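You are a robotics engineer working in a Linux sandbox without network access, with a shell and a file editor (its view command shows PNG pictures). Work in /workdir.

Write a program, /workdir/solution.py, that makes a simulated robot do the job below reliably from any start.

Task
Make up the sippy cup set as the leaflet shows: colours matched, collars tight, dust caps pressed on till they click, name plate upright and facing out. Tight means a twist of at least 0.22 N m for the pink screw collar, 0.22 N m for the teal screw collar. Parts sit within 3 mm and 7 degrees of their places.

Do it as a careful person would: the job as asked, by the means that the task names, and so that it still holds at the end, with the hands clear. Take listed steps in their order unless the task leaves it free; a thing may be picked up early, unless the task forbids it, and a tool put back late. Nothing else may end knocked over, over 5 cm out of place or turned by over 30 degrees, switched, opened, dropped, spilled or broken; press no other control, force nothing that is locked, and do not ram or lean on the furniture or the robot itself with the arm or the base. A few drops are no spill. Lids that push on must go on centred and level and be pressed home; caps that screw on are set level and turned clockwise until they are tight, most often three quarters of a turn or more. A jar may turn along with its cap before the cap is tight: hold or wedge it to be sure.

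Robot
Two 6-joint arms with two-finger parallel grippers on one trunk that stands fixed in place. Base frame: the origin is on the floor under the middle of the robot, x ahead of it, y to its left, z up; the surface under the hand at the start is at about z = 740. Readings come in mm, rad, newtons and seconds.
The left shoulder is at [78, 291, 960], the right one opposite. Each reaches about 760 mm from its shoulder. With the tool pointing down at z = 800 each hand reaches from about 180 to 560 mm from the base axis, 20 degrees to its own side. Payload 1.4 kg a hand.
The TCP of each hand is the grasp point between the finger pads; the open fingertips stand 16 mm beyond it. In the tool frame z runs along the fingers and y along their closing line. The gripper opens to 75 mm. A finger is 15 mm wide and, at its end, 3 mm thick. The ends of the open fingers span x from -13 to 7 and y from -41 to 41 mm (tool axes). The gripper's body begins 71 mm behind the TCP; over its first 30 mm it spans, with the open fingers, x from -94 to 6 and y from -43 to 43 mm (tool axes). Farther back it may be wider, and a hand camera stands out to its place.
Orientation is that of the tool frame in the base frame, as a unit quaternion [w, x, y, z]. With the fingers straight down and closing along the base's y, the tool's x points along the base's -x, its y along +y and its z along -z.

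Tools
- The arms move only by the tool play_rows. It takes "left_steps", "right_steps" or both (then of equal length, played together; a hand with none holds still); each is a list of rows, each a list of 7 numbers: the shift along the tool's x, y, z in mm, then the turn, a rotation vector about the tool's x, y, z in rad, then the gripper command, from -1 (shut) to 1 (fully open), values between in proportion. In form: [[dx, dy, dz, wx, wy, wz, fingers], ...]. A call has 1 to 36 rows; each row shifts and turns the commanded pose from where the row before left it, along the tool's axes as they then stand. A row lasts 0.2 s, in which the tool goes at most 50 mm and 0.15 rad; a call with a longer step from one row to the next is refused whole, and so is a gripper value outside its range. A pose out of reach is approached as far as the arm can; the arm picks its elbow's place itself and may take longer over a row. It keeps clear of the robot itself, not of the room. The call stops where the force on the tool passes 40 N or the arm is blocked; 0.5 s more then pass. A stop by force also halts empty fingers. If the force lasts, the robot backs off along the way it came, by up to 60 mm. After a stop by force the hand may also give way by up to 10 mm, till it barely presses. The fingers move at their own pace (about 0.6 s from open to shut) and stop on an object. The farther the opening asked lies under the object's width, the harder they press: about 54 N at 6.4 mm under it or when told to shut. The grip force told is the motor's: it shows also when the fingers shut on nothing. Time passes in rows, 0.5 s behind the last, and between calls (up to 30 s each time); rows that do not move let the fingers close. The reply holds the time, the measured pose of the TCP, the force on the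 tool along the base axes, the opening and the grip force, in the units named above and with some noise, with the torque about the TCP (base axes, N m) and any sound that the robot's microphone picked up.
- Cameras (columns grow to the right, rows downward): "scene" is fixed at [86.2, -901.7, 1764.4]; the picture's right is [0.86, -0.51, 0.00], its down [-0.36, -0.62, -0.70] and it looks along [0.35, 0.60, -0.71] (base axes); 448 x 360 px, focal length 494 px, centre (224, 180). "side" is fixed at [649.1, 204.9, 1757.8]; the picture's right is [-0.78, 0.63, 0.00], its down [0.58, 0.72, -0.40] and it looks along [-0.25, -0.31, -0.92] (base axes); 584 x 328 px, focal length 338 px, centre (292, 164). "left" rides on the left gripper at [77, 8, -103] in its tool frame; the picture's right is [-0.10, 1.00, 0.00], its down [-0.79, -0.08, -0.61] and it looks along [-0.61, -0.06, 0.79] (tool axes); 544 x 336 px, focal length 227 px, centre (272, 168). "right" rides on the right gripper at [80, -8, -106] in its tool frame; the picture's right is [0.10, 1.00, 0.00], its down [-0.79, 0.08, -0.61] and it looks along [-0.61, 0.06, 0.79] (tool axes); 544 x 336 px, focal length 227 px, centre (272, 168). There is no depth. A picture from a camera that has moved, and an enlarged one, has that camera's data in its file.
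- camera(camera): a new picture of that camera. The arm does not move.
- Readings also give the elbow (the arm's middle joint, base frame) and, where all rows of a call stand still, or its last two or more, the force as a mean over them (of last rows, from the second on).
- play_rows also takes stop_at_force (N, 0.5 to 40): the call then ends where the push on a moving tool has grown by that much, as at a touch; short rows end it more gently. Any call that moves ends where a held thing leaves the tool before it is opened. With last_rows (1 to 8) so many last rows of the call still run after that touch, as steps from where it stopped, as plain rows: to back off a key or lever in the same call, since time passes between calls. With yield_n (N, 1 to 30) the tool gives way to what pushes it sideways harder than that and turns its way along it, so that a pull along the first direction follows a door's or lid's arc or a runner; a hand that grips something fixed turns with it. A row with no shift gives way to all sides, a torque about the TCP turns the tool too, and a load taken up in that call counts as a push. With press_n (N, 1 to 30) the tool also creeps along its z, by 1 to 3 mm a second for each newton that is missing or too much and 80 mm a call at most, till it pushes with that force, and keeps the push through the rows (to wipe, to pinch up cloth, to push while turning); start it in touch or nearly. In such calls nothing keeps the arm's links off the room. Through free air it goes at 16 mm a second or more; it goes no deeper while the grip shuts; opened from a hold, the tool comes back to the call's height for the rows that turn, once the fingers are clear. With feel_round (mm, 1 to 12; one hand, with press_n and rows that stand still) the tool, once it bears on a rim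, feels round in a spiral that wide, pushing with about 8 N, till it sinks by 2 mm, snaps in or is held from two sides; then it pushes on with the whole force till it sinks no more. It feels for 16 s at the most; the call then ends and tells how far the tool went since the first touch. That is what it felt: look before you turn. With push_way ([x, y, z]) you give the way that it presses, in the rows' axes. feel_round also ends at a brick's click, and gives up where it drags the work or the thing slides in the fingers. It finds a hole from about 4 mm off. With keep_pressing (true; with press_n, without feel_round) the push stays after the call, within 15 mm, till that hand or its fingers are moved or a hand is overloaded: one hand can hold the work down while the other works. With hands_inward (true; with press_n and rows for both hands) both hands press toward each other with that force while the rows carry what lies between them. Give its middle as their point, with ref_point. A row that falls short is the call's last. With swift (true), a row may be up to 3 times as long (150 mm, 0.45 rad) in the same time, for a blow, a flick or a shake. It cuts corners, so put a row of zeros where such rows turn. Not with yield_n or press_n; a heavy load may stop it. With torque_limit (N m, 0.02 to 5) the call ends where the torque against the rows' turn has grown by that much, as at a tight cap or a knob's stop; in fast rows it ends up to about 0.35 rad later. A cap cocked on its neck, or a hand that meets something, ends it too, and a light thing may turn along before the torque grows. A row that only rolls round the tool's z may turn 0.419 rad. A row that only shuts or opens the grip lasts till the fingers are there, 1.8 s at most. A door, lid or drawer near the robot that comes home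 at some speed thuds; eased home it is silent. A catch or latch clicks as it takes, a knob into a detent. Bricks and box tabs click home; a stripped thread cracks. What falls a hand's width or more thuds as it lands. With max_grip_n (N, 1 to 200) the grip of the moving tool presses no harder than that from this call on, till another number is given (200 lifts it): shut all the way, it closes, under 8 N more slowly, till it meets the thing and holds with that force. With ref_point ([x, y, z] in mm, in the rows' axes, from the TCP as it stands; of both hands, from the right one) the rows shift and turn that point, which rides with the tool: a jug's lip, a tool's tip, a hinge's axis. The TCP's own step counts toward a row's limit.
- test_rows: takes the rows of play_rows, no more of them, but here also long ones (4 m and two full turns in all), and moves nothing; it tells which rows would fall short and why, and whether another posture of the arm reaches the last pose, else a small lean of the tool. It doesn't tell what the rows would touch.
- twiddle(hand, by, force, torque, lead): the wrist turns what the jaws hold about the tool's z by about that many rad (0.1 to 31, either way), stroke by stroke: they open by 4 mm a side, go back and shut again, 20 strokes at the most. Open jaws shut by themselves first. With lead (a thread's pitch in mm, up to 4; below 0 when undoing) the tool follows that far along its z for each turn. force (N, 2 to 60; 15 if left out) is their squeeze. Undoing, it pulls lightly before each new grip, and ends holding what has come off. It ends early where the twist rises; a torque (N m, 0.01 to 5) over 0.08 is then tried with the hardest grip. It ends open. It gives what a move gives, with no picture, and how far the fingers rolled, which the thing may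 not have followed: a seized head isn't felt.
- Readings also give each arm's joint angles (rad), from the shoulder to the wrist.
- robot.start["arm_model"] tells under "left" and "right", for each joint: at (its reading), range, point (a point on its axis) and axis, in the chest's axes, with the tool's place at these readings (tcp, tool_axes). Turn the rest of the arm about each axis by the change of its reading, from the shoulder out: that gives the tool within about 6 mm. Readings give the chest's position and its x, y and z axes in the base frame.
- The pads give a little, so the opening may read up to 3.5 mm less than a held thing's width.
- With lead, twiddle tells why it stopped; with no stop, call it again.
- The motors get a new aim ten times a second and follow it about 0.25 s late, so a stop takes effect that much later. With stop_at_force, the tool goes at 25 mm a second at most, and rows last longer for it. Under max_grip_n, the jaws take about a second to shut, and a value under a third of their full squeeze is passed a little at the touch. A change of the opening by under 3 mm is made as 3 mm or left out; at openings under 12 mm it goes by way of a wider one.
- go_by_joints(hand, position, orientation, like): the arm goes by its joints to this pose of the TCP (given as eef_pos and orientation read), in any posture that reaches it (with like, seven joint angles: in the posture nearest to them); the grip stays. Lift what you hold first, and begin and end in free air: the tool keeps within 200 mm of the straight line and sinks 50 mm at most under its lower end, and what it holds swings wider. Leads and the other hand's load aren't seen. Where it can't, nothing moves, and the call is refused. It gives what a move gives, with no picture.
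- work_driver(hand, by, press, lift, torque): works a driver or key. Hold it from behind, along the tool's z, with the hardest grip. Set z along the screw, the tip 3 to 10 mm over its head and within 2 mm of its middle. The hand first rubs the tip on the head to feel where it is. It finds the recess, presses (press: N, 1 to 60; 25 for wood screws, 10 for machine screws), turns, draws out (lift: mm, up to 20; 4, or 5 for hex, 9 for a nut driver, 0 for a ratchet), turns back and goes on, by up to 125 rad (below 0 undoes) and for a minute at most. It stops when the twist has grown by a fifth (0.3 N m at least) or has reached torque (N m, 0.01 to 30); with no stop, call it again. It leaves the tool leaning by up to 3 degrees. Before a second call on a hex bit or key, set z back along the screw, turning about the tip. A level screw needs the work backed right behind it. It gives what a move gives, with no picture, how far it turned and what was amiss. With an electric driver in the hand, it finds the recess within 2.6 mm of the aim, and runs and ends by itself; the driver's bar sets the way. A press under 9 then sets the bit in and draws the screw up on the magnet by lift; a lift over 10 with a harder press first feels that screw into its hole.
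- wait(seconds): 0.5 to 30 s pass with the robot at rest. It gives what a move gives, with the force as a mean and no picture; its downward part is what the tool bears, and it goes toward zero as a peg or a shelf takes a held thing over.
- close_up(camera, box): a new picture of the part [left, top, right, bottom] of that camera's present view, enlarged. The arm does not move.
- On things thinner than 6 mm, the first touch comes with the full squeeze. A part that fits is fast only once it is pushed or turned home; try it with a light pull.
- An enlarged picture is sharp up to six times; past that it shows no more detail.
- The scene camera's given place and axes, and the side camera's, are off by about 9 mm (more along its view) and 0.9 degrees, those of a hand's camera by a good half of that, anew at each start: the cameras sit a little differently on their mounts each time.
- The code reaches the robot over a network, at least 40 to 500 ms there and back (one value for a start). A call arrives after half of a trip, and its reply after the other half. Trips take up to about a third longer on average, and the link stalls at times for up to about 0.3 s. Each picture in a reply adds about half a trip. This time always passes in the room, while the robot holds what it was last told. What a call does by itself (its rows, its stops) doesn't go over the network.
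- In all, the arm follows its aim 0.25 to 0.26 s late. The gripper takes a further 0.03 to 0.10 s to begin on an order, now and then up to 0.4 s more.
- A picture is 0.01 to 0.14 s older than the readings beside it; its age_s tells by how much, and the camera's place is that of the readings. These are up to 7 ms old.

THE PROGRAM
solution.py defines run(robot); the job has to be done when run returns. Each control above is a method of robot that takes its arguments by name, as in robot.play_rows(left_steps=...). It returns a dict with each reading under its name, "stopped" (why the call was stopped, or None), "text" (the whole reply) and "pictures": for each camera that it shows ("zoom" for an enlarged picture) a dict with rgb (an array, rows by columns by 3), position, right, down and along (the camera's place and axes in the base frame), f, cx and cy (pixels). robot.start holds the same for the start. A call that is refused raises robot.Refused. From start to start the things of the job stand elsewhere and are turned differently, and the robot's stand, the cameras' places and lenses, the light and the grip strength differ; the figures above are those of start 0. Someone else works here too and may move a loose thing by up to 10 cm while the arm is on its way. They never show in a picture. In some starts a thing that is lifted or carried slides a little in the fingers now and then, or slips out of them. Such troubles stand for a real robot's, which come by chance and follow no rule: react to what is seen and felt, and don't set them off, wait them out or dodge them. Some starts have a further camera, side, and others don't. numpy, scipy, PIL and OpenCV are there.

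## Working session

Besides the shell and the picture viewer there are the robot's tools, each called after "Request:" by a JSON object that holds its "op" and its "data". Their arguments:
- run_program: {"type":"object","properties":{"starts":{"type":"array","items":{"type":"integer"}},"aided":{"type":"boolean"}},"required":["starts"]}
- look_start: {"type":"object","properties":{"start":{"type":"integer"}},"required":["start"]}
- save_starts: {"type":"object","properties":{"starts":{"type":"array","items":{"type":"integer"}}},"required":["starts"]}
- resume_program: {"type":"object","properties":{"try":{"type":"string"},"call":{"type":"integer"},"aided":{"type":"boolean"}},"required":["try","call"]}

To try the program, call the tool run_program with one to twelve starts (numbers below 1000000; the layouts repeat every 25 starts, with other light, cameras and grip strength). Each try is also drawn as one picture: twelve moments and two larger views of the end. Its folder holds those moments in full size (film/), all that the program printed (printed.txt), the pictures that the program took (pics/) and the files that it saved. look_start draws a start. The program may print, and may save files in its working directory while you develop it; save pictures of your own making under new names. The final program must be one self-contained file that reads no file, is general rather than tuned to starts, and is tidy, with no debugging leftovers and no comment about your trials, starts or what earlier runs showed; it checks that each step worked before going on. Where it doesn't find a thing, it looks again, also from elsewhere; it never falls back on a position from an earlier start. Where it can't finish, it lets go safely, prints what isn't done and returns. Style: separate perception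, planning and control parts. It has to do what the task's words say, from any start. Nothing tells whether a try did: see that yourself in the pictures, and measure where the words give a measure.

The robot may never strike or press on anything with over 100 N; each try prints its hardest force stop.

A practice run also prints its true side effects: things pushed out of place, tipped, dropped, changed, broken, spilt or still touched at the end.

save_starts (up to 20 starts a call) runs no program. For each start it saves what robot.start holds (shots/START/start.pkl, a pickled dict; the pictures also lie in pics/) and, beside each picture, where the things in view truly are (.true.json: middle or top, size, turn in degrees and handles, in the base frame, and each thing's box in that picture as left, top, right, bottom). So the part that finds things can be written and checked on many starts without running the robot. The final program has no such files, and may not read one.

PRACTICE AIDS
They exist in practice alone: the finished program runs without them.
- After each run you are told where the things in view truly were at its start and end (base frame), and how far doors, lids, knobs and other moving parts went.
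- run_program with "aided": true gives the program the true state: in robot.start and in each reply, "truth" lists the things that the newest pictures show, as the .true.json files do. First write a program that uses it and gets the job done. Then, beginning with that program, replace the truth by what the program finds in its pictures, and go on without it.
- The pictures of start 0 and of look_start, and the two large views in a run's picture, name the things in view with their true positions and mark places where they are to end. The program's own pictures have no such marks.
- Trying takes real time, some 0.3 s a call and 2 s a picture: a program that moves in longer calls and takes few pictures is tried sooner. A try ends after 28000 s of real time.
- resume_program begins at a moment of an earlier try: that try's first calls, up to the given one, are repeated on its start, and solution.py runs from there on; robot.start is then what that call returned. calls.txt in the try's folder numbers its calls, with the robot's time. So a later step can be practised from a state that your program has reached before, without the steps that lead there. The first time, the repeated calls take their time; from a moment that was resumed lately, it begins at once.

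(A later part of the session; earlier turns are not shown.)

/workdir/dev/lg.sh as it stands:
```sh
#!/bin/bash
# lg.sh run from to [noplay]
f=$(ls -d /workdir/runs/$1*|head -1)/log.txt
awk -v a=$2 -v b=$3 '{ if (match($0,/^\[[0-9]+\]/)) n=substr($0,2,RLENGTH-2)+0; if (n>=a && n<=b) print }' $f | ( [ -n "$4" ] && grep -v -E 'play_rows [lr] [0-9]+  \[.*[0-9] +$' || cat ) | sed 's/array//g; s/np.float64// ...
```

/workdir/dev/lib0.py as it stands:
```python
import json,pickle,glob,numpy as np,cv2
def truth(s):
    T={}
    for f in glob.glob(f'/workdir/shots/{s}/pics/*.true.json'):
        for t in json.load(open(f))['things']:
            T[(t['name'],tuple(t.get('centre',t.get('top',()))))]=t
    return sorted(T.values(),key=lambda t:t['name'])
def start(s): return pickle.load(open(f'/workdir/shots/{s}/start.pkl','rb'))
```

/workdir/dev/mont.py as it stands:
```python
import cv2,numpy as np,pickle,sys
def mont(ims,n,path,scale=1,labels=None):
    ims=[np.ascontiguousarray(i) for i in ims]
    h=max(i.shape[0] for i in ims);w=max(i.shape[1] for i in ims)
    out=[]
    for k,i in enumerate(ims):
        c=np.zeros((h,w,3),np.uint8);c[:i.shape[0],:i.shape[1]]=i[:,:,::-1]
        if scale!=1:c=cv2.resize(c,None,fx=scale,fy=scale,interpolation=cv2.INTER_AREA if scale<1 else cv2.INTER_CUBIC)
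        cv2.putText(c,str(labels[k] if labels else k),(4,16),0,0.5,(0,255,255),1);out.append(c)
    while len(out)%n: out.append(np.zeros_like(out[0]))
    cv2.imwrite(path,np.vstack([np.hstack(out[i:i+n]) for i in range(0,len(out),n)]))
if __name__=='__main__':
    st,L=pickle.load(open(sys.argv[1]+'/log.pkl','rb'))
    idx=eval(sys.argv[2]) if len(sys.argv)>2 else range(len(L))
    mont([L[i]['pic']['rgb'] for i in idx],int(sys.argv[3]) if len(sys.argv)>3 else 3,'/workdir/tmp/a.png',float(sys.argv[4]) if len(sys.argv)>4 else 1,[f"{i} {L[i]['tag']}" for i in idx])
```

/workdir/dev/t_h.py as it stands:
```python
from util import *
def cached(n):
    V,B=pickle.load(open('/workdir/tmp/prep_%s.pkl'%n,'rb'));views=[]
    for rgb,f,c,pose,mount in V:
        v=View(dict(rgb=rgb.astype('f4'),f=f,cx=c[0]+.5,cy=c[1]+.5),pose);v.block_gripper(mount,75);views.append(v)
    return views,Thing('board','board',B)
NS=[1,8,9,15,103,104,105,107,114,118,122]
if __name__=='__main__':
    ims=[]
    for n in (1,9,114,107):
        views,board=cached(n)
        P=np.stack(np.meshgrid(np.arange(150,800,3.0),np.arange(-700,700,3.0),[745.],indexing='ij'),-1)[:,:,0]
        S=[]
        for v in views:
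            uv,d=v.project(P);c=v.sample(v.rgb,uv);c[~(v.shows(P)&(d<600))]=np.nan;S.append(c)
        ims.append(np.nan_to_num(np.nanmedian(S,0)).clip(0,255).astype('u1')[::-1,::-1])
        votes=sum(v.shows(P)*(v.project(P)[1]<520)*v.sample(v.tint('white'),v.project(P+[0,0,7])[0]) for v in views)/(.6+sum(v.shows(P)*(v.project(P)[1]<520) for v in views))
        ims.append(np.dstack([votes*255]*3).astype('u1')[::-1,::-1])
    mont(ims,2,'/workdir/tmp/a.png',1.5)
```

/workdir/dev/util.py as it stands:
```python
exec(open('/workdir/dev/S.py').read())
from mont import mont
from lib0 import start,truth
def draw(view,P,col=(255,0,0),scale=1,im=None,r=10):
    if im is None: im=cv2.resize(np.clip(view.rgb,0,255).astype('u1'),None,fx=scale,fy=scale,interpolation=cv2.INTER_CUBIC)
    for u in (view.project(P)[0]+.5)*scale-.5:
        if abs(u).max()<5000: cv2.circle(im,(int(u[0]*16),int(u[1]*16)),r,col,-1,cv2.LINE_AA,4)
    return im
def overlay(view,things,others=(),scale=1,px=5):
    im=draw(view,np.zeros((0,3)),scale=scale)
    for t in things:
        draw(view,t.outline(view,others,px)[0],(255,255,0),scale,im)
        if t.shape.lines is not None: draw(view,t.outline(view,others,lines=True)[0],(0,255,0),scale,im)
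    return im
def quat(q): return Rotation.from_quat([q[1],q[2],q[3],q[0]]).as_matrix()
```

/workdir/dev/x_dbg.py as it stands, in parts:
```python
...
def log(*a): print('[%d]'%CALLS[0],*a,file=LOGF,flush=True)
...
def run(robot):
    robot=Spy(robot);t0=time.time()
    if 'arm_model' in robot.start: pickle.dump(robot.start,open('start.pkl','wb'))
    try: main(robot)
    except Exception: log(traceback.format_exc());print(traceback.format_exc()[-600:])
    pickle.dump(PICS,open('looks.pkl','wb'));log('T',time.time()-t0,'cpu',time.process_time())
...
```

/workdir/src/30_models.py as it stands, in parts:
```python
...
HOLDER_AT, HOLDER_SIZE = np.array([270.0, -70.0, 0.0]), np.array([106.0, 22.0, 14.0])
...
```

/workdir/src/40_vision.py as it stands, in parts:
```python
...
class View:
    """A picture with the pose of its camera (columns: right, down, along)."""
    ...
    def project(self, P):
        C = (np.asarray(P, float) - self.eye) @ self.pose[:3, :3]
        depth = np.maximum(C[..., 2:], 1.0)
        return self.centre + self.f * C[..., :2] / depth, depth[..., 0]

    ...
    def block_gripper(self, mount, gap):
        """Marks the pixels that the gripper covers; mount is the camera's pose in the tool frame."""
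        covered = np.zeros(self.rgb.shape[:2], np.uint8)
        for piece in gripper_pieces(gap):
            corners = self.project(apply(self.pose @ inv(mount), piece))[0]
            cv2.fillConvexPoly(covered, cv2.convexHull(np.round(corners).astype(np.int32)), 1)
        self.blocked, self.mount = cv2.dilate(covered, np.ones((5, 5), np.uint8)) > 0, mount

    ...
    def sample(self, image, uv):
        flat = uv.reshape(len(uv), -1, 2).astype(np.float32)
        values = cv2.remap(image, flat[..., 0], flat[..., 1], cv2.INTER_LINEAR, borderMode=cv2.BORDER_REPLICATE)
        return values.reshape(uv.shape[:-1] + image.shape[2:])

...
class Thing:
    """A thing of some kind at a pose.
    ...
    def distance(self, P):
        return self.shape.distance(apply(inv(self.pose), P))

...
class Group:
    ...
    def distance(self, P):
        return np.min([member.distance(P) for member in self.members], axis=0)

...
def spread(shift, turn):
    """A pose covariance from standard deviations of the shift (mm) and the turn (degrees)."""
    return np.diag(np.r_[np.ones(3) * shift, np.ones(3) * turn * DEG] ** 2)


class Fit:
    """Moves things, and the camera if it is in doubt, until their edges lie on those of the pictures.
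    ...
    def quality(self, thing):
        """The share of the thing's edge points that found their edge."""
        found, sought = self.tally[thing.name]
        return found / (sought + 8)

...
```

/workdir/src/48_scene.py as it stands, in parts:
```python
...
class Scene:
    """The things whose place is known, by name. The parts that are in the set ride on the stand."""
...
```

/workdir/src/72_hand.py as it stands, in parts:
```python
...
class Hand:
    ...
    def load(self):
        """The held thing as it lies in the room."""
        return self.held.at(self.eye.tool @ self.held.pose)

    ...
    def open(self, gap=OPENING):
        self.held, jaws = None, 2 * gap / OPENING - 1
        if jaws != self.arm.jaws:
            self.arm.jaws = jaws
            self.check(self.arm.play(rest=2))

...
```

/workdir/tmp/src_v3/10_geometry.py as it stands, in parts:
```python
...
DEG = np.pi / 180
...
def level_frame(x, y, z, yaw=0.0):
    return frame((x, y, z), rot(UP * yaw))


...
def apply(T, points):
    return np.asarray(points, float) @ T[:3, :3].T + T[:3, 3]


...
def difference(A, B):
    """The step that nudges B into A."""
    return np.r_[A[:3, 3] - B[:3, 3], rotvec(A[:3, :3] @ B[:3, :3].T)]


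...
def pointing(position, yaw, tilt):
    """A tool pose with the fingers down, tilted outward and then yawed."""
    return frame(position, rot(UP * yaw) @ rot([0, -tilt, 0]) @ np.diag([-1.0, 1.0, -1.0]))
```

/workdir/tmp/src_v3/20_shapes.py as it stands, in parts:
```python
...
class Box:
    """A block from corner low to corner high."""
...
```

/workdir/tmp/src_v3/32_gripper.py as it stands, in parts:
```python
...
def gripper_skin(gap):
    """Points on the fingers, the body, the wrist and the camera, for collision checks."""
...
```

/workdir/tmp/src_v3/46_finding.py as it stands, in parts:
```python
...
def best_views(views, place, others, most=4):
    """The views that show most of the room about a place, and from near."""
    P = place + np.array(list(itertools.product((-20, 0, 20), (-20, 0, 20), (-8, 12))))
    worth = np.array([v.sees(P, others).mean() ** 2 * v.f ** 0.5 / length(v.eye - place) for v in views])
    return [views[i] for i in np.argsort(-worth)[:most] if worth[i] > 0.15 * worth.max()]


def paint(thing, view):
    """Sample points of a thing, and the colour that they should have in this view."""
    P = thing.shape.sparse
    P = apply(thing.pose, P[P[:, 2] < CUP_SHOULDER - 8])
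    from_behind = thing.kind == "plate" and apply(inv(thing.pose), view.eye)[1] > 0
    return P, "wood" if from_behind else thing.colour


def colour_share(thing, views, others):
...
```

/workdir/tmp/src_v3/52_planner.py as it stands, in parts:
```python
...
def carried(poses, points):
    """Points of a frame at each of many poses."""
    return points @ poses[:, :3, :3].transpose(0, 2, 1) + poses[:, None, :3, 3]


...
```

```bash
cd /workdir/dev && cat S.py && cat > t_body.py <<'E'
from util import *
import re
from scipy.optimize import minimize,differential_evolution
o=pickle.load(open('/workdir/runs/023_start0/test.pkl','rb'))
B=[];OK=[]
for y,z,yaw,tilt,t in o:
    m=re.search(r'row 3: ([^;]*); short by ([0-9.]+)',t)
    if 'row 1' in t or 'row 2' in t: continue
    if m and 'body' in m.group(1): B.append((pointing((130+float(m.group(2)),y,z),yaw*DEG,tilt*DEG),(y,z,yaw,tilt)))
    else: OK.append(pointing((130+(float(m.group(2)) if m else 0),y,z),yaw*DEG,tilt*DEG))
sk=gripper_skin(75);P=carried(np.array([b[0] for b in B]),sk);Q=carried(np.array(OK),sk)
def dist(P,p):
    x0,y0,z0,r,z1=p
    d1=Box((-300,-y0,0),(x0,y0,z0)).distance(P)
    rr=np.hypot(P[...,0]-60,P[...,1]+300)-r;zz=P[...,2]-z1
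    d2=np.hypot(np.maximum(rr,0),np.maximum(zz,0))+np.minimum(np.maximum(rr,zz),0)
    return np.minimum(d1,d2).min(-1)
def f(p): return np.mean(np.abs(dist(P,p)))+np.mean(np.maximum(-dist(Q,p),0))
r=differential_evolution(f,[(100,220),(350,520),(760,900),(30,120),(850,1100)],maxiter=25,popsize=8,seed=0,polish=False)
print(r.x.round(),r.fun);d=dist(P,r.x);print(np.percentile(d,[0,5,25,50,75,95,100]).round())
for i in np.argsort(-np.abs(d))[:22]: print(B[i][1],B[i][0][0,3].round(),d[i].round())
E
export OMP_NUM_THREADS=1; time python3 t_body.py
```

```text
# loads all src modules into this namespace (for offline work)
import glob as _g
for _f in sorted(_g.glob('/workdir/src/*.py')): exec(compile(open(_f).read(),_f,'exec'))
import pickle,time,sys,json,os
np.set_printoptions(precision=2,suppress=True,linewidth=200)
[163. 432. 853.  59. 990.] 5.920259418766176
[-21. -17.  -3.  -0.   4.  11.  20.]
(-320, 760, 0, -20) 159.0 -21.0
(-380, 900, 80, 10) 179.0 20.0
(-120, 760, 0, 50) 301.0 -20.0
(-200, 760, 0, 50) 301.0 -20.0
(-380, 760, 0, 50) 302.0 -19.0
(-260, 760, 0, -20) 158.0 -19.0
(-200, 900, 80, 10) 133.0 -19.0
(-260, 900, 45, 28) 192.0 -17.0
(-200, 760, 0, -20) 158.0 -17.0
(-120, 760, 0, -20) 158.0 -17.0
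(-380, 900, -80, 10) 137.0 -16.0
(-380, 760, 0, -20) 159.0 -16.0
(-440, 760, 0, 50) 252.0 -16.0
(-440, 820, 0, 50) 216.0 -16.0
(-440, 760, 0, 28) 206.0 -16.0
(-260, 900, -80, 10) 188.0 15.0
(-380, 900, 0, 50) 168.0 -15.0
(-260, 760, 45, 28) 268.0 -14.0
(-120, 760, 45, 28) 268.0 -14.0
(-200, 760, 45, 28) 268.0 -14.0
(-320, 760, 45, 28) 268.0 -14.0
(-440, 760, 0, -20) 161.0 -14.0
real	0m11.551s
user	0m10.414s
sys	0m0.955s
```

```bash
cd /workdir/dev && ls ../runs/022_*/survey_*.pkl && cat > t_plate.py <<'E'
from t_h import *
def survey(f):
    V,T,riders,cl=pickle.load(open(f,'rb'));views=[]
    for png,ff,c,pose,mount in V:
        v=View(dict(rgb=cv2.imdecode(png,1),f=ff,cx=c[0]+.5,cy=c[1]+.5),pose);v.block_gripper(mount,75);views.append(v)
    sc=Scene();sc.things={a[0]:Thing(*a) for a in T};sc.riders=riders;sc.clutter.outside=cl
    return views,sc
if __name__=='__main__':
  S=[(n,cached(n)[0],{a[0]:Thing(*a) for a in pickle.load(open('/workdir/tmp/world_%d.pkl'%n,'rb'))}) for n in NS]
  for f in sorted(_g.glob('/workdir/runs/022_start[78]/survey_*.pkl')):
    v,sc=survey(f);S.append((f[18:],v,sc.things))
  ims=[]
  for n,views,T in S:
    others=[t for t in T.values() if t.kind!='plate'];o=''
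    for yaw in(0,np.pi):
        p=Thing('plate','plate',T['board'].pose@level_frame(*HOLDER_AT,yaw),spread((1,.3,.2),(2,.1,.3)),'purple');p.pivot=np.zeros(3)
        near=best_views(views,p.middle,others);cs=colour_share(p,near,others);p0=p.pose
        q=Fit(near,[p],others).run(2).quality(p)
        o+=' | q%.2f c%.2f %s'%(q,cs,(difference(p.pose,p0)*[1,1,1,57,57,57]).round(1)[[0,1,4]])+' '.join('%s%.1f'%(paint(p,v)[1][0],colour_share(p,[v],others)) for v in near)
    print(n,o)
E
python3 t_plate.py
```

```text
../runs/022_start0/survey_26.pkl
../runs/022_start0/survey_56.pkl
../runs/022_start1/survey_26.pkl
../runs/022_start1/survey_58.pkl
../runs/022_start18/survey_26.pkl
../runs/022_start7/survey_1163.pkl
../runs/022_start7/survey_1206.pkl
../runs/022_start7/survey_1246.pkl
../runs/022_start7/survey_1283.pkl
../runs/022_start7/survey_1343.pkl
../runs/022_start7/survey_1391.pkl
../runs/022_start7/survey_1442.pkl
../runs/022_start7/survey_1493.pkl
../runs/022_start7/survey_1562.pkl
../runs/022_start7/survey_26.pkl
../runs/022_start8/survey_26.pkl
../runs/022_start8/survey_809.pkl
../runs/022_start8/survey_845.pkl
../runs/022_start8/survey_923.pkl
../runs/022_start8/survey_994.pklTraceback (most recent call last):
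  File "/workdir/dev/t_plate.py", line 10, in <module>
    for f in sorted(_g.glob('/workdir/runs/022_start[78]/survey_*.pkl')):
                    ^^
NameError: name '_g' is not defined
```

```bash
cd /workdir/dev && sed -i 's/_g.glob/glob.glob/; 1a import glob' t_plate.py && python3 t_plate.py
```

```text
1  | q0.46 c0.61 [-0.4  0.1 -0. ]p0.7 p0.6 p0.3 p0.6 | q0.46 c0.04 [-0.4  0.1 -0. ]w0.0 w0.0 w0.0 w0.0
8  | q0.52 c0.46 [ 0.1 -0.   0. ]p0.3 p0.6 | q0.51 c0.02 [ 0.1 -0.   0. ]w0.0 w0.0
9  | q0.35 c0.61 [ 0.3 -0.1  0. ]p0.6 p0.6 p0.6 p0.4 | q0.35 c0.03 [ 0.2 -0.1  0. ]w0.0 w0.0 w0.0 w0.0
15  | q0.45 c0.05 [ 0.2 -0.   0. ]p0.0 p0.1 | q0.45 c0.03 [ 0.2 -0.   0. ]w0.0 w0.0
103  | q0.43 c0.69 [-0.4 -0.  -0. ]p0.6 p0.7 p0.7 p0.6 | q0.43 c0.03 [-0.4  0.  -0. ]w0.0 w0.0 w0.0 w0.0
104  | q0.48 c0.68 [-0.5 -0.  -0. ]p0.6 p0.7 p0.6 p0.6 | q0.48 c0.03 [-0.5 -0.  -0. ]w0.0 w0.0 w0.0 w0.0
105  | q0.38 c0.61 [-0.4  0.  -0. ]p0.6 p0.7 p0.7 p0.3 | q0.38 c0.03 [-0.4  0.  -0. ]w0.0 w0.0 w0.0 w0.1
107  | q0.51 c0.54 [-0.3  0.  -0. ]p0.5 p0.7 p0.5 p0.2 | q0.52 c0.05 [-0.3  0.  -0. ]w0.0 w0.0 w0.0 w0.1
114  | q0.51 c0.70 [-0.5 -0.1 -0. ]p0.7 p0.7 p0.6 p0.7 | q0.51 c0.03 [-0.5 -0.1 -0. ]w0.0 w0.0 w0.0 w0.0
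118  | q0.50 c0.69 [-0.2 -0.  -0. ]p0.7 p0.7 | q0.50 c0.02 [-0.2 -0.  -0. ]w0.0 w0.0
122  | q0.58 c0.57 [-0.3 -0.  -0. ]p0.6 p0.7 p0.3 | q0.58 c0.03 [-0.3 -0.  -0. ]w0.0 w0.0 w0.1
start7/survey_1163.pkl  | q0.08 c0.00 [ 0.3 -0.   0. ]p0.0 p0.0 p0.0 | q0.08 c0.78 [ 0.3 -0.   0. ]w0.8 w0.8 w0.6
start7/survey_1206.pkl  | q0.09 c0.00 [-0.3 -0.  -0. ]p0.0 p0.0 p0.0 | q0.08 c0.79 [-0.3 -0.  -0. ]w0.8 w0.8 w0.6
start7/survey_1246.pkl  | q0.09 c0.00 [-0.4  0.  -0. ]p0.0 p0.0 p0.0 | q0.08 c0.79 [-0.3  0.  -0. ]w0.8 w0.8 w0.6
start7/survey_1283.pkl  | q0.13 c0.00 [-0.8  0.  -0. ]p0.0 p0.0 p0.0 | q0.12 c0.78 [-0.8  0.  -0. ]w0.8 w0.8 w0.6
start7/survey_1343.pkl  | q0.11 c0.00 [-0.5  0.  -0. ]p0.0 p0.0 p0.0 | q0.09 c0.79 [-0.5  0.  -0. ]w0.8 w0.8 w0.6
start7/survey_1391.pkl  | q0.10 c0.00 [-0.5 -0.  -0. ]p0.0 p0.0 p0.0 | q0.09 c0.80 [-0.5 -0.  -0. ]w0.8 w0.8 w0.6
start7/survey_1442.pkl  | q0.14 c0.00 [-0.3 -0.  -0. ]p0.0 p0.0 p0.0 | q0.14 c0.78 [-0.3 -0.  -0. ]w0.8 w0.8 w0.6
start7/survey_1493.pkl  | q0.12 c0.00 [-0.5 -0.  -0. ]p0.0 p0.0 p0.0 | q0.12 c0.79 [-0.5 -0.  -0. ]w0.8 w0.8 w0.6
start7/survey_1562.pkl  | q0.12 c0.00 [-0.3 -0.  -0. ]p0.0 p0.0 p0.0 | q0.12 c0.80 [-0.4 -0.  -0. ]w0.8 w0.8 w0.6
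start7/survey_26.pkl  | q0.66 c0.54 [-0.2 -0.  -0. ]p0.6 p0.7 p0.2 p0.4 | q0.65 c0.04 [-0.2 -0.  -0. ]w0.0 w0.0 w0.1 w0.1
start8/survey_26.pkl  | q0.50 c0.40 [ 0. -0.  0.]p0.2 p0.5 | q0.49 c0.02 [ 0. -0.  0.]w0.0 w0.0
start8/survey_809.pkl  | q0.46 c0.20 [ 0.3 -0.   0. ]p0.1 p0.2 | q0.46 c0.02 [ 0.3 -0.   0. ]w0.0 w0.0
start8/survey_845.pkl  | q0.43 c0.19 [0.2 0.  0. ]p0.1 p0.2 | q0.44 c0.02 [0.2 0.  0. ]w0.0 w0.0
start8/survey_923.pkl  | q0.40 c0.20 [ 0.3 -0.   0. ]p0.1 p0.3 | q0.40 c0.02 [0.3 0.  0. ]w0.0 w0.0
start8/survey_994.pkl  | q0.42 c0.22 [ 0.5 -0.   0. ]p0.1 p0.3 | q0.42 c0.02 [ 0.5 -0.   0. ]w0.0 w0.0
```

```bash
cd /workdir/dev && cat > t_plate2.py <<'E'
from t_plate import *
S=[(n,cached(n)[0],{a[0]:Thing(*a) for a in pickle.load(open('/workdir/tmp/world_%d.pkl'%n,'rb'))}) for n in (15,8,1,107,122)]
v,sc=survey('/workdir/runs/022_start8/survey_845.pkl');S.append(('s8',v,sc.things))
ims=[]
for n,views,T in S:
    others=[t for t in T.values() if t.kind!='plate']
    p=Thing('plate','plate',T['board'].pose@level_frame(*HOLDER_AT,0),None,'purple')
    for v in best_views(views,p.middle,others)[:2]:
        uv=v.project(p.middle)[0].round().astype(int);im=np.clip(v.rgb,0,255).astype('u1');im=np.pad(im,((60,60),(60,60),(0,0)))[uv[1]:uv[1]+120,uv[0]:uv[0]+120];ims.append(im)
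        P=apply(p.pose,np.array([(x,-1.5,z) for x in range(-40,41,8) for z in(19,42)]));c=np.median(v.sample(v.smooth,v.project(P)[0]),0);l=np.log(c+6)
        print(n,c.round(),'red %.2f blue %.2f light %.2f'%(l[0]-l[1],l[2]-l[1],l.mean()))
mont(ims,6,'/workdir/tmp/a.png',1.8)
E
python3 t_plate2.py
```

```text
15 [100.  72.  69.] red 0.31 blue -0.04 light 4.44
15 [85. 59. 62.] red 0.33 blue 0.03 light 4.30
8 [80. 54. 61.] red 0.35 blue 0.10 light 4.25
8 [66. 43. 53.] red 0.39 blue 0.18 light 4.08
1 [56. 31. 47.] red 0.51 blue 0.36 light 3.90
1 [59. 36. 47.] red 0.44 blue 0.23 light 3.96
107 [74. 49. 56.] red 0.38 blue 0.12 light 4.17
107 [66. 41. 53.] red 0.43 blue 0.23 light 4.06
122 [64. 38. 52.] red 0.46 blue 0.27 light 4.03
122 [52. 30. 46.] red 0.48 blue 0.37 light 3.87
s8 [92. 63. 64.] red 0.34 blue 0.00 light 4.36
s8 [81. 54. 62.] red 0.38 blue 0.13 light 4.26
```

View /workdir/tmp/a.png

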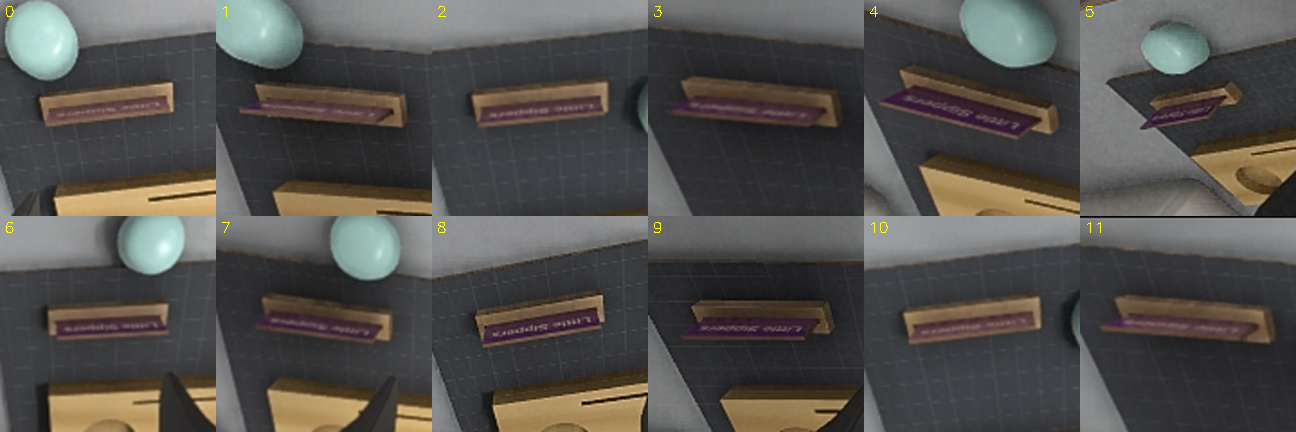

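```bash
cd /workdir && W=170 dev/lg.sh 022_start18 405 470
```

```text
[405] look r dtool [0.1 0 0.6] | teal cup 0.49 [-0.2 -0.2 0 -0 0 -0 ] [486.7 -478.9 761.3] | stand 0.57 [-0 -0.1 0.1] | held 0.72 [0 0 -0 -0 -0 0.]
[406] r 2 [489.1 -493.3 904.5] F [-0.1 -0.1 1.6] M [-0.04 0.05 0.03] gap 55.0 21.8 
[407] r 2 [489.6 -493.5 902.8] F [-5.6 3.3 -1.2] M [-0.06 0.0 0.02] gap 55.0 21.6 
[408] r 2 [489.8 -493 902.9] F [-3.2 2 0 ] M [-0.03 0.02 -0.02] gap 55.0 21.7 
[409] r 2 [489.8 -493 902.9] F [-1.7 1.1 0.9] M [-0.07 -0.02 0.04] gap 55.0 21.5 
[410] r 2 [489.8 -493 902.9] F [-1.4 0.8 -0.2] M [-0.08 -0.01 -0.02] gap 55.0 21.3 
[411] r 2 [489.4 -493.1 902.8] F [2.5 -1 1.1] M [-0.04 0.0 0.01] gap 55.0 21.7 
[413] look r dtool [0.3 -0.1 -0.1] | teal cup 0.33 [-1.2 -1 -0.3 0.1 -0.1 -0.3] [485.9 -479.5 761 ] | stand 0.58 [0.2 0.2 0 ] | held 0.72 [0 0 -0 -0 0 0.]
[414] r 2 [488.3 -493.7 902.3] F [5.2 -2.1 0 ] M [-0.04 -0.02 -0.01] gap 55.0 21.2 
[415] r 2 [487.5 -493.6 901.6] F [0.4 0.5 -2 ] M [-0.03 0.0 0.01] gap 55.0 21.5 
[416] r 2 [487.6 -493.6 901.7] F [1.1 0.5 -2.3] M [-0.02 0.01 -0.02] gap 55.0 21.6 
[417] r 2 [487.7 -493.6 902.4] F [0.6 0.2 -2.3] M [-0.09 -0.02 0.0] gap 55.0 21.5 
[419] look r dtool [0.1 0.6 -0.7] | teal cup 0.48 [-0.5 -0.3 -0.1 -0 -0 -0 ] [486.8 -479 761.2] | stand 0.56 [0.1 -0.2 0.1] | held 0.68 [-0 0 0 0.1 0 -0 ]
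[420] r 2 [488.4 -494 903.6] F [-0.6 0.6 -2.5] M [-0.07 -0.02 0.02] gap 55.0 22.0 
[422] look r dtool [-0.1 -0.3 0.1] | teal cup 0.43 [-0.1 -0.2 0.1 -0.1 0 -0 ] [486.9 -479.2 761.3] | stand 0.56 [-0.1 -0.2 -0.1] | held 0.73 [-0 -0 0 -0.1 -0 0 ]
[422] > lower 0.3 7 'miss' [0.4 0.5 -10.3 -0.1 0.2 0 ]
[423] r 3 [488.9 -493.9 903.1] F [0.5 -0.4 0.8] M [-0.02 0.06 0.01] gap 55.0 21.8 
[424] r 3 [488.1 -492.4 899.4] F [2.9 -1.9 2.2] M [-0.01 0.0 -0.02] gap 55.0 22.1 
[425] r 3 [488.7 -493.2 898.2] F [-1.3 1.4 1.3] M [0.06 0.08 -0.01] gap 55.0 21.9 
[426] r 3 [489.8 -492.3 895.7] F [0.2 0.7 3.5] M [0.06 0.05 0.02] gap 55.0 21.5 
[428] look r dtool [-0.4 -0.6 1.4] | teal cup 0.45 [0.1 0 0.1 -0 0 -0 ] [487.4 -478.5 761.3] | stand 0.59 [0.1 0.5 0.1] | held 0.63 [0.2 0 -0.2 0 0 -0 ]
[428] sits teal collar False [0.3 -0 4 0.3 -0.5 -0.2]
[429] r 2 [490.4 -491.7 900.4] F [-2.6 1.6 -2.1] M [0.0 -0.02 0.01] gap 55.0 21.7 
[429] > line_up 11 0.8
[431] look r dtool [-0.1 -0.5 -1 ] | teal cup 0.46 [-0.2 -0.3 0 -0 -0 -0 ] [487.4 -478.4 761.3] | stand 0.55 [0.3 0.4 -0 ] | held 0.68 [-0.2 -0 0.2 -0 -0 0 ]
[432] r 2 [490 -491.6 901.6] F [-0.4 0.3 -2 ] M [0.02 -0.07 0.02] gap 55.0 22.0 
[433] r 2 [489.5 -491.9 904 ] F [-2.2 2.6 -2.2] M [-0.01 -0.03 -0.01] gap 55.0 22.1 
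[435] look r dtool [-0.2 -0.1 0.2] | teal cup 0.39 [0 -0.1 0.1 -0.1 0 -0.1] [487.4 -478.1 761.3] | stand 0.56 [-0.1 0.2 -0 ] | held 0.73 [-0 0 0.1 -0 0 0 ]
[436] r 2 [489.9 -491.9 904.3] F [-4.2 1.7 -1.7] M [0.02 -0.02 0.02] gap 55.0 21.3 
[437] r 2 [489.9 -490.6 903.8] F [1.8 -1.9 1.3] M [0.0 -0.01 0.04] gap 55.0 21.6 
[439] look r dtool [-0.1 0.1 0 ] | teal cup 0.44 [0 -0.1 0.1 -0.1 -0 -0.1] [487.3 -478 761.3] | stand 0.54 [-0.1 0.1 -0 ] | held 0.72 [-0 0 0 0 -0 -0.]
[439] > lower 0.3 10 'miss' [0  -0.5 -10.9 -0.1 0  -0 ]
[440] r 3 [489.8 -490.3 902.2] F [-1.8 1 -0.3] M [0.05 0.02 -0.01] gap 55.0 22.1 
[441] r 3 [489.4 -491.3 899.1] F [-0.3 0.3 1.5] M [0.03 -0.02 0.04] gap 55.0 21.8 
[442] r 3 [489.8 -491 896.4] F [-0.3 0.1 2.8] M [-0.01 0.02 0.01] gap 55.0 21.9 
[443] r 3 [493.8 -491.6 895.4] F [2.5 -2 5.5] M [-0.01 -0.01 -0.03] gap 55.0 21.6 
[445] look r dtool [0.1 0.1 1 ] | teal cup 0.37 [3 0.2 -0 0 0 0 ] [490.3 -478.4 761.2] | stand 0.53 [-0.1 -0.8 0.1] | held 0.61 [0.1 0 -0.1 -0 -0.1 0 ]
[445] sits teal collar False [1.3 -0.3 3.9 -0.7 -1.1 0.1]
[446] r 2 [492.4 -490.5 899.3] F [0.2 -0.4 -1.5] M [0.07 0.0 0.02] gap 55.0 21.8 
[447] r 2 [493.4 -491.3 901 ] F [-4 2 -1.9] M [0.02 -0.1 0.03] gap 55.0 21.3 
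[447] > line_up 11 0.8
[449] look r dtool [-0.2 0.1 -0.8] | teal cup 0.46 [0.1 0.1 0.2 -0 0.1 -0.1] [487.7 -478.2 761.4] | stand 0.52 [0.2 0.4 0 ] | held 0.67 [-0.1 -0.1 0.1 0.1 -0.1 -0 ]
[450] r 2 [490.8 -491.3 904.6] F [-4.9 4.5 -2.5] M [-0.01 -0.03 0.01] gap 55.0 21.7 
[452] look r dtool [0.2 0.4 0.6] | teal cup 0.47 [0.1 0 0.3 -0 0 -0.1] [487.1 -478.6 761.4] | stand 0.54 [-0.4 -0.4 -0.1] | held 0.73 [-0.1 -0 0.1 -0 0 0 ]
[453] r 2 [489 -492.8 902.9] F [3 -1 0.9] M [0.01 0.01 -0.02] gap 55.0 21.7 
[454] r 2 [489 -492.8 902.9] F [2.4 -1 1 ] M [0.02 0.04 -0.01] gap 55.0 22.0 
[455] r 2 [488.9 -492.8 902.8] F [2.4 -0.5 0.8] M [0.02 0.05 -0.04] gap 55.0 21.8 
[456] r 2 [489.3 -492.6 903.1] F [-3.8 1.7 -1.3] M [-0.01 -0.01 -0.01] gap 55.0 21.9 
[458] look r dtool [0.2 0.3 -0.8] | teal cup 0.44 [0.1 0 0.2 -0 0.1 -0.1] [487.1 -478.7 761.4] | stand 0.58 [-0.1 -0.1 0 ] | held 0.68 [0 0 -0 0 -0 -0.]
[458] > lower 0.3 13 'miss' [0.3 -0.2 -9.6 0.1 -0.2 0 ]
[459] r 3 [488.9 -492.7 899.9] F [7.3 -4.1 -0.8] M [-0.04 0.02 0.02] gap 55.0 21.5 
[460] r 2 [489.1 -493.1 898 ] F [2 -0.7 0.5] M [0.0 0.04 0.03] gap 55.0 22.0 
[461] r 3 [489.2 -493.1 896.5] F [3 -1.3 1.3] M [0.01 0.04 0.01] gap 55.0 21.9 
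[462] r 3 [489.6 -492.5 893.1] F [3.8 -2.1 2.4] M [0.01 0.12 -0.01] gap 55.0 21.6 
[464] look r dtool [0.2 -0.1 -0.2] | teal cup 0.44 [-0.1 -0.4 -0 -0.1 -0 -0 ] [487 -479.2 761.2] | stand 0.57 [0.2 -0.1 -0 ] | held 0.6 [0.1 -0 -0.1 0 -0.2 -0 ]
[464] sits teal collar True [0.8 0.5 0.3 -0.1 -0.2 -0 ]
[464] > withdraw right
[465] r 2 [490.2 -492.3 892.5] F [2.4 -1.5 0.9] M [0.02 0.02 0.0] gap 75.0 0.0 
[466] r 5 [469.9 -506.2 935.6] F [0.5 0.8 -2.7] M [-0.03 -0.01 -0.05] gap 75.0 0.0 
[468] look r dtool [0.1 0.6 0.5] | teal collar 0.56 [0.7 0.4 0.6 0.1 -0.1 0.3] [487.2 -478.8 867.3] | stand 0.59 [-0 0 0.1]
[468] sits teal collar True [0.5 0.2 0.6 -0 -0.1 0.2]
[468] > screw 'teal collar' 2.5 28 0 0 150 0
[468] > approach 'right' 'teal collar' 2.5 28 0 0 [486.7 -479  866.7] 0
[468] > travel 'right' [472.1 -503.9 930.6]
[469] r 8 [477.2 -514.2 938.8] F [1.6 -0.1 1.5] M [-0.04 0.01 -0.06] gap 75.0 0.2 
```

```bash
cd /workdir && W=170 dev/lg.sh 022_start7 1030 1136 noplay | grep -v -E '> (travel|withdraw|line_up)'
```

```text
[1031] look r dtool [1.9 0.3 -0.2] | stand 0.68 [0.1 0.1 -0 0 -0 0 ] [499.5 -326.8 749.5] | held 0.44 [0.9 -0.1 0.6 0.1 -0.2 0.4]
[1037] look r dtool [0 -0.3 -0.1] | stand 0.63 [0 -0 -0 -0 -0 -0.] [499.6 -326.8 749.5] | held 0.43 [1 0.1 0.6 0.1 -0.2 -0.2]
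[1046] look r dtool [0.4 -0.8 0.3] | stand 0.73 [0 -0.1 -0 -0 -0 -0 ] [499.6 -326.9 749.5] | held 0.5 [1.2 0.2 0.8 -0.1 -0.2 -0.2]
[1052] > lower 6.0 7 'miss' [-0.3 1.8 -3  -1.4 0.1 0.1]
[1055] look r dtool [-0.1 -0.2 -0.6] | stand 0.65 [-0 0.2 -0 0 -0 0.1] [499.6 -326.7 749.5] | held 0.52 [1.3 -1.3 1.1 1.7 -0.4 -0.9]
[1055] sits plate True [0.5 -2.1 -1.7 0.5 -1.8 0.5]
[1057] > inspect plate
[1061] look r dtool [5.8 -0.3 1.7] | plate 0.85 [-0.9 5.7 7 9.5 -0.6 -0.6] [458.7 -319.9 768.6] | stand 0.63 [-1.3 0.1 -0.3]
[1061] sits plate False [0.4 5.4 7.1 9.5 -0.7 -0.3]
[1061] sits plate False [0.4 5.4 7.1 9.5 -0.7 -0.3]
[1061] > approach 'right' 'plate' 0 180 10 0 0 [458.7 -319.9 768.6] 10
[1065] look r dtool [1.1 -1 -0.2] | plate 0.74 [0.1 0.2 -0.4 -0.2 0.3 -0.1] [458.8 -319.7 768.2] | stand 0.65 [0.6 -0.1 0.2]
[1069] look r dtool [-0.4 0.1 -0.3] | plate 0.67 [0.1 0.8 -0.3 0.7 0.2 0 ] [458.9 -318.9 767.9] | stand 0.68 [0.1 -0.2 0.1]
[1072] r 3 {'max_grip_n': 35} [441.6 -317.9 816 ] F [0.1 0.2 -0.3] M [0.01 -0.02 0.02] gap 2.1 35.4 
[1075] look r dtool [0.2 -0.3 -0.2] | held 0.57 [-0.2 0.2 0.2 0.2 0.1 0.3]
[1075] > set_down 'board' [373  -393.1 749 ]
[1078] look r dtool [0.8 0.7 -0.1] | held 0.75 [0.6 -0 0.3 0 0.3 0 ]
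[1082] look r dtool [-0.6 -0.5 -0.1] | held 0.69 [0 0.1 0.3 -0.1 0.1 -0 ]
[1082] > lower 17.5  'miss' [0.5 0.6 -5.1 0.1 0.2 0.1]
[1086] look r dtool [-0.1 -0.5 0.5] | held 0.69 [0 -0 0.1 0 0.1 -0 ]
[1095] look r dtool [0.5 0.5 -0.3] | held 0.75 [0 -0.1 0.3 0.1 0.1 -0 ]
[1101] look r dtool [-0.4 -0.3 0.2] | held 0.73 [-0 0.1 0.3 -0.1 0 0 ]
[1104] > lower 6.0 7 'miss' [0.2 -3.3 -4.6 1.3 -0.1 0.1]
[1108] look r dtool [0.4 0.9 0.4] | held 0.74 [-0.5 -0.2 -0.7 0.4 0.2 -0 ]
[1108] sits plate False [-0.1 2.6 3.5 0.3 0.2 -0.1]
[1111] look r dtool [-0.2 -0.3 -0.6] | held 0.75 [-0.2 0.2 -0.1 -0.2 0.1 -0 ]
[1115] look r dtool [0.2 -0.6 0.2] | held 0.68 [-0 0.1 0.1 -0.1 0 -0 ]
[1118] > lower 6.0 10 'miss' [-0.2 -1  -3.4 1.5 0.2 0.6]
[1122] look r dtool [-0.1 0.5 0.5] | held 0.62 [-0.3 0 -0.6 0 0.1 0.1]
[1122] sits plate True [-0.3 1.3 2.6 -0 -0.2 -0.3]
[1127] look r dtool [0.6 -1.2 -0.1] | plate 0.45 [0.6 17 8 35.1 -2.9 0.4] [373.5 -376.1 757 ]
[1127] > approach 'right' 'plate' 0 180 20 0 0 [373.5 -376.1 757 ] 35
[1130] look r dtool [-1.5 -0.6 0.7] | plate 0.34 [-0.1 -4.8 -0.3 0.6 -1.6 1.2] [373.5 -380.9 756.7]
[1134] look r dtool [-1.4 0.5 -0.1] | plate 0.54 [-8.5 -4.1 3.5 1.9 -0.4 -1.1] [365 -385 760.2]
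[1134] ! approach the plate lies differently
[1134] MISHAP the plate lies differently
[1135] > survey 
```

```bash
cd /workdir && cat dev/show.py; python3 dev/show.py 022_start7 1036 1136 0.55
```

```text
import sys,glob,cv2,numpy as np
sys.path.insert(0,'/workdir/dev')
from mont import mont
r=sorted(glob.glob('/workdir/runs/%s*'%sys.argv[1]))[0];a,b=int(sys.argv[2]),int(sys.argv[3]);sc=float(sys.argv[4]) if len(sys.argv)>4 else .75
F=[f for f in sorted(glob.glob(r+'/dbg/*.jpg')) if a<=int(f[-8:-4])<=b]
mont([cv2.imread(f)[:,:,::-1] for f in F],int(1650/544/sc),'/workdir/tmp/a.png',sc,['']*len(F))
```

View /workdir/tmp/a.png

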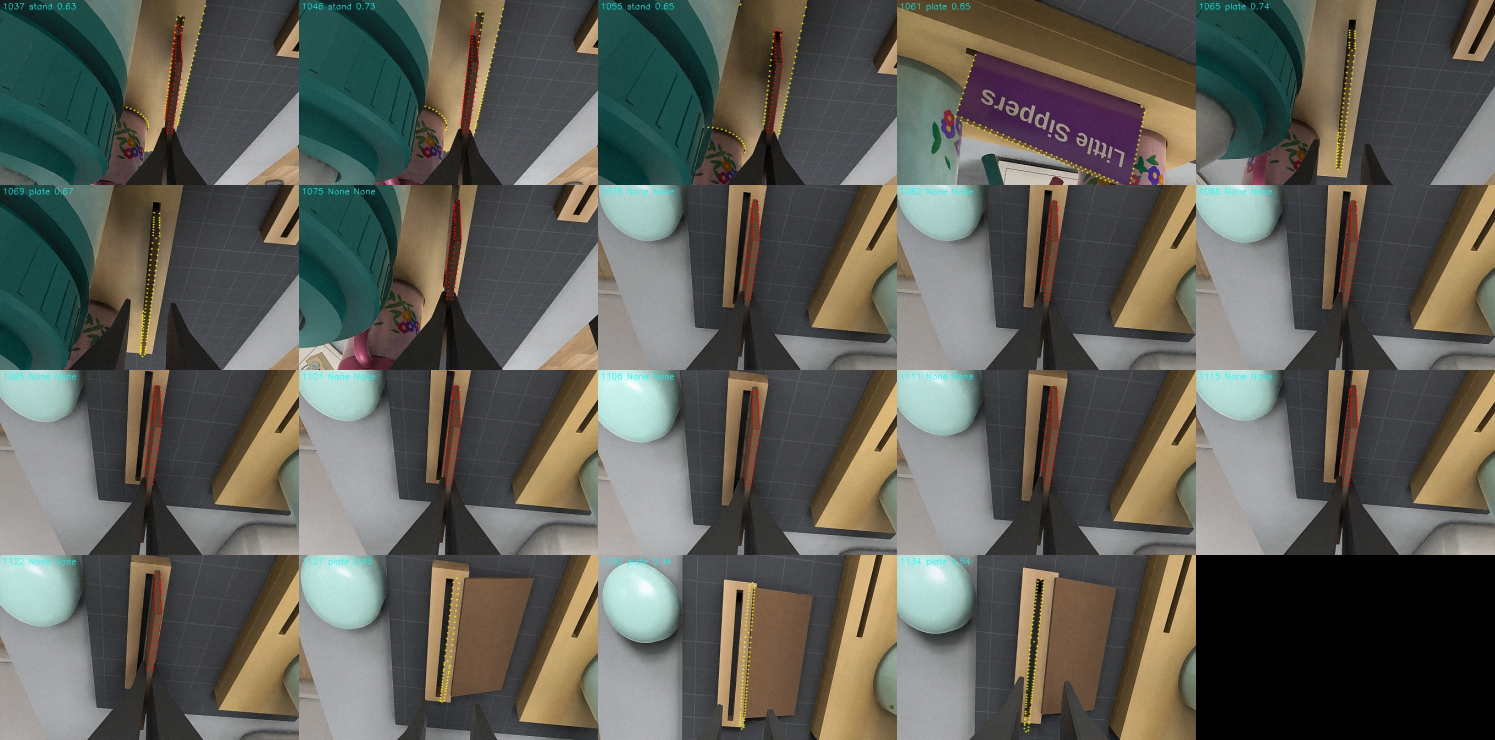

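```bash
cd /workdir && for s in "0 1060 1112" "1 1022 1076" "18 870 927"; do set -- $s; echo == $1; W=170 dev/lg.sh 022_start$1 $2 $3 noplay | grep -E 'look|sits|approach|max_grip' | sed 's/look r dtool//'; done; W=170 dev/lg.sh 022_start7 979 1030 noplay | grep -E 'look|sits|approach|max_grip'
```

```text
== 0
[1060]  [0.2 -0.4 0.2] | pink ring 0.42 [-1.2 -1.1 0.6 -0.1 0.1 1.1] [502.2 -243.5 803.1] | stand 0.53 [2.1 0.4 0.9]
[1060] > approach 'right' 'plate' 0 180 20 0 0 [369.5 -379.8 749 ] 0
[1065]  [0.5 -0.8 1 ] | plate 0.74 [0.6 -0 -0 -0 0 0.1] [370.1 -379.9 749 ]
[1069]  [0.1 0 -0.3] | plate 0.6 [0.2 -0.8 -0 -0 0 0 ] [370.3 -380.7 749 ]
[1071] r 3 {'max_grip_n': 35} [367.3 -387.4 796.9] F [-2.7 1.8 0.8] M [0.01 -0.03 0.02] gap 2.2 32.7 
[1074]  [-0.1 -0.2 -0.1] | held 0.45 [1.8 -0.6 -0.5 1.2 0.3 -0.1]
[1078]  [1.1 0.9 0.6] | stand 0.47 [-1.6 0.3 -0 0 -0 -0.8] [494.4 -310.5 749.5] | held 0.51 [-1.5 0.4 0.3 -0.7 0.1 1 ]
[1081]  [-0.3 0.9 -0.9] | stand 0.69 [0 -0.3 -0 0 -0 -0.1] [494.5 -310.8 749.5] | held 0.57 [-0.4 0.4 0.7 -0.2 -0.2 -0.3]
[1084]  [0.2 -0.5 0.3] | stand 0.67 [-0.1 0.1 -0 -0 -0 -0 ] [494.4 -310.8 749.5] | held 0.53 [-0.2 0.1 0.4 0 -0.1 -0.1]
[1088]  [-0 0.1 0.3] | stand 0.75 [-0 -0 -0 0 0 0.1] [494.4 -310.8 749.5] | held 0.58 [0.5 0.1 0.4 -0.2 0.1 0 ]
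[1093]  [0.4 -0.9 0.3] | stand 0.63 [0.1 0 -0 -0 -0 0 ] [494.5 -310.7 749.5] | held 0.49 [-0.6 -0.2 0.1 0.4 0.1 0.1]
[1100]  [0.3 0.3 -0 ] | stand 0.6 [0.1 0 -0 -0 -0 -0 ] [494.5 -310.7 749.5] | held 0.46 [0.6 0.1 -0.2 -0.1 0.3 -0.3]
[1106]  [-0.2 0.2 -0.6] | stand 0.67 [0 0 -0 0 -0 -0.] [494.6 -310.7 749.4] | held 0.54 [-0.3 0.2 0.4 -0.2 -0.1 0 ]
[1106] sits plate True [-1.2 1.1 -1.1 1.2 0.3 0.2]
[1112]  [-0.8 1 -0 ] | plate 0.78 [-1.3 -0.5 -0.1 0.2 -0.5 0.3] [453.2 -311.2 761.4] | stand 0.61 [-0.9 -0 -0.2]
[1112] sits plate True [-0.5 -0.6 -0.1 0.2 -0.4 0.5]
[1112] > approach 'right' 'teal cap' 3 28 0 0 [381.7 -271.1 749 ] 0
== 1
[1022]  [-0.5 0.1 -0.3] | pink ring 0.43 [-0.1 -0 0.2 -0.3 -0.3 1.4] [544.5 -193.9 802.8] | stand 0.54 [0.6 0.1 0.4]
[1022] > approach 'right' 'plate' 0 180 20 0 0 [407.2 -328.1 749 ] 0
[1027]  [0.9 1.3 0.9] | plate 0.69 [0.9 0.2 -0 -0 0 -0.4] [408.1 -327.9 749 ]
[1031]  [-0.4 -1.6 -0.2] | plate 0.61 [0 -1.1 -0 0 0 0 ] [408.2 -329 749 ]
[1033] r 3 {'max_grip_n': 35} [415.4 -337.9 793.9] F [0 0.5 1.7] M [0.01 0.07 -0.04] gap 2.3 31.4 
[1036]  [0.1 0.5 0.1] | held 0.4 [0.4 -0.7 -0.2 0.7 0.2 0.9]
[1040]  [0.5 -0.2 -0.3] | stand 0.64 [-0.3 1.2 -0 0 -0 -0.2] [535.6 -260.5 749.6] | held 0.49 [0 0.6 -0 -0.5 0.1 -0.5]
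[1044]  [-0.2 0.1 -0.1] | stand 0.73 [0 -0.1 -0 -0 0 -0 ] [535.6 -260.6 749.6] | held 0.59 [-0.2 0.3 0.5 -0.1 -0.1 -0.2]
[1053]  [0.1 0.4 0.6] | stand 0.67 [0.1 -0.2 -0 0 -0 0 ] [535.7 -260.8 749.5] | held 0.44 [0.1 -1 -0.2 0.9 0.2 0.6]
[1056]  [-0.1 0.7 -0.3] | stand 0.73 [-0 -0.1 -0 -0 -0 -0 ] [535.7 -260.9 749.5] | held 0.56 [-0.1 1 0.1 -0.9 -0.1 -0.6]
[1063]  [-0.3 0.2 0.2] | stand 0.65 [0.1 0.3 -0 0 -0 0 ] [535.8 -260.6 749.5] | held 0.52 [0 -0.3 0.1 0.3 0.1 0.2]
[1070]  [0.1 0.5 0.1] | stand 0.71 [-0.1 -0 -0 -0 -0 0 ] [535.7 -260.7 749.5] | held 0.43 [-0.1 0.3 0.2 -0.2 -0 -0 ]
[1070] sits plate True [0.1 0.3 1.9 0.3 0 -0.1]
[1076]  [-1.9 -1.2 1.2] | plate 0.74 [0.6 -0.3 -0.3 0.1 -5.8 0.5] [496.3 -259.8 761.2] | stand 0.58 [-0.8 -0.1 -0.1]
[1076] sits plate True [1.4 -0.3 -0.2 0.1 -5.8 0.6]
[1076] > approach 'right' 'teal cap' 3 21 0 0 [346.5 -294  745.8] 12
== 18
[870]  [-0.3 -0.2 0.3] | pink ring 0.46 [-1 -1.4 0.3 -0.3 0.1 0.4] [490.5 -344.1 802.5] | stand 0.53 [0.8 -0 -0.2]
[870] > approach 'right' 'plate' 0 0 20 0 0 [360  -480.4 749 ] 0
[874]  [0.3 2.9 0.3] | plate 0.34 [-0.4 0.6 0 -0 0 0.3] [359.6 -479.7 749 ]
[878]  [0.2 0.6 0.5] | plate 0.43 [0.5 2 0 -0 0 -0.6] [360 -477.7 749 ]
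[880] r 3 {'max_grip_n': 35} [367 -491.5 798.5] F [-3 2.3 0.8] M [0.0 -0.03 -0.03] gap 2.2 31.1 
[883]  [0.2 -0.1 -0.6] | held 0.69 [-0.9 -0.3 -0.6 0.3 0.1 -0.2]
[887]  [2.1 0.6 0.6] | stand 0.53 [0.3 1.9 -0 -0 -0 0.1] [484.3 -408.9 749.5] | held 0.69 [-0.1 -0.1 0.1 0.1 0 -0 ]
[892]  [-0.8 -0.5 -0.9] | stand 0.66 [0.1 0.1 0 -0 0 0.1] [484.4 -408.8 749.5] | held 0.65 [-0.4 0.3 0.5 -0.3 -0.1 -0.1]
[896]  [0.1 -0.4 0.7] | stand 0.54 [-0 -0 -0 -0 0 -0.1] [484.4 -408.8 749.5] | held 0.67 [0.1 -0.3 0 0.3 0 0 ]
[902]  [0.7 1.9 -0.7] | stand 0.58 [-0 0.1 -0 -0 0 -0 ] [484.4 -408.8 749.5] | held 0.66 [0 -0.1 -0.1 0 0 0 ]
[908]  [-0.2 -0.5 -0.2] | stand 0.63 [-0 0.3 0 -0 0 0.1] [484.3 -408.5 749.5] | held 0.66 [-0.2 0.2 0.2 -0.2 -0.1 -0 ]
[915]  [0.5 0.2 0.7] | stand 0.55 [0 -0.1 -0 -0 0 -0.1] [484.4 -408.6 749.5] | held 0.67 [0.1 -0.1 -0 0.2 0 -0 ]
[921]  [0.1 0.4 -0.4] | stand 0.72 [0.1 -0.1 -0 0 0 0 ] [484.4 -408.7 749.5] | held 0.57 [0 0.3 -0.3 -0.5 0.1 0.3]
[921] sits plate True [-0.2 0.7 0.3 -0.6 -0.4 -0.3]
[927]  [-0.3 -0.1 0.8] | plate 0.77 [-0.6 -1 -0.3 0 2.5 0.2] [443.8 -409.5 761.2] | stand 0.58 [-1 -1.8 0.1]
[927] sits plate True [0.3 0.9 -0.3 0 2.5 0.1]
[927] > approach 'right' 'teal cap' 3 28 0 0 [327.9 -368.2 749 ] 0
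[979] look r dtool [-0 0.2 -0.5] | pink ring 0.44 [-1 0.5 0.5 -0.3 0.7 1.1] [509 -259.9 802.3] | stand 0.61 [0.5 -1.6 -0.4]
[979] > approach 'right' 'plate' 0 180 20 0 0 [379.4 -395.9 744.1] 11
[984] look r dtool [-0.4 2 -0.1] | plate 0.66 [2.4 9.4 1.3 0.6 0.3 1.2] [381.7 -386.6 745.4]
[988] look r dtool [0.2 -0.6 0.3] | plate 0.69 [-1.6 -0.1 1.2 0.4 1.7 0.2] [380.1 -386.7 746.6]
[992] r 3 {'max_grip_n': 35} [359.8 -382.1 794.4] F [-0.4 -0.9 2.7] M [0.11 0.29 0.16] gap 2.3 35.2 
[999] look r dtool [-0.9 -0.3 0 ] | held 0.36 [0.5 0.7 0.1 -0.9 -0.1 0.2]
[1003] look r dtool [2.4 -1.6 0.4] | stand 0.5 [-3.8 0.3 -0 0 -0 -0.3] [495.5 -327.5 749.6] | held 0.41 [1.1 0.1 0.4 0.1 -0.1 -0 ]
[1012] look r dtool [4.9 1.4 -0.3] | stand 0.68 [3.7 0.6 -0 -0 -0 0.9] [499.2 -326.9 749.6] | held 0.38 [0 -0.1 0.6 0.2 -0.2 -0.1]
[1015] look r dtool [0.4 0.5 0 ] | stand 0.69 [0.1 0 -0 0 -0 -0 ] [499.4 -326.9 749.6] | held 0.39 [-0 0 0.5 -0 -0.1 -0.1]
[1018] look r dtool [-0.2 0.4 -0.2] | stand 0.68 [0 -0.1 -0 0 -0 0 ] [499.4 -326.9 749.6] | held 0.4 [-0.1 -0 0.6 0.1 -0.2 0 ]
[1022] look r dtool [0.2 -1 0.4] | stand 0.77 [0 0.1 -0 -0 -0 -0 ] [499.4 -326.9 749.6] | held 0.46 [2.6 0.1 0.9 0.1 -0.1 0 ]
```

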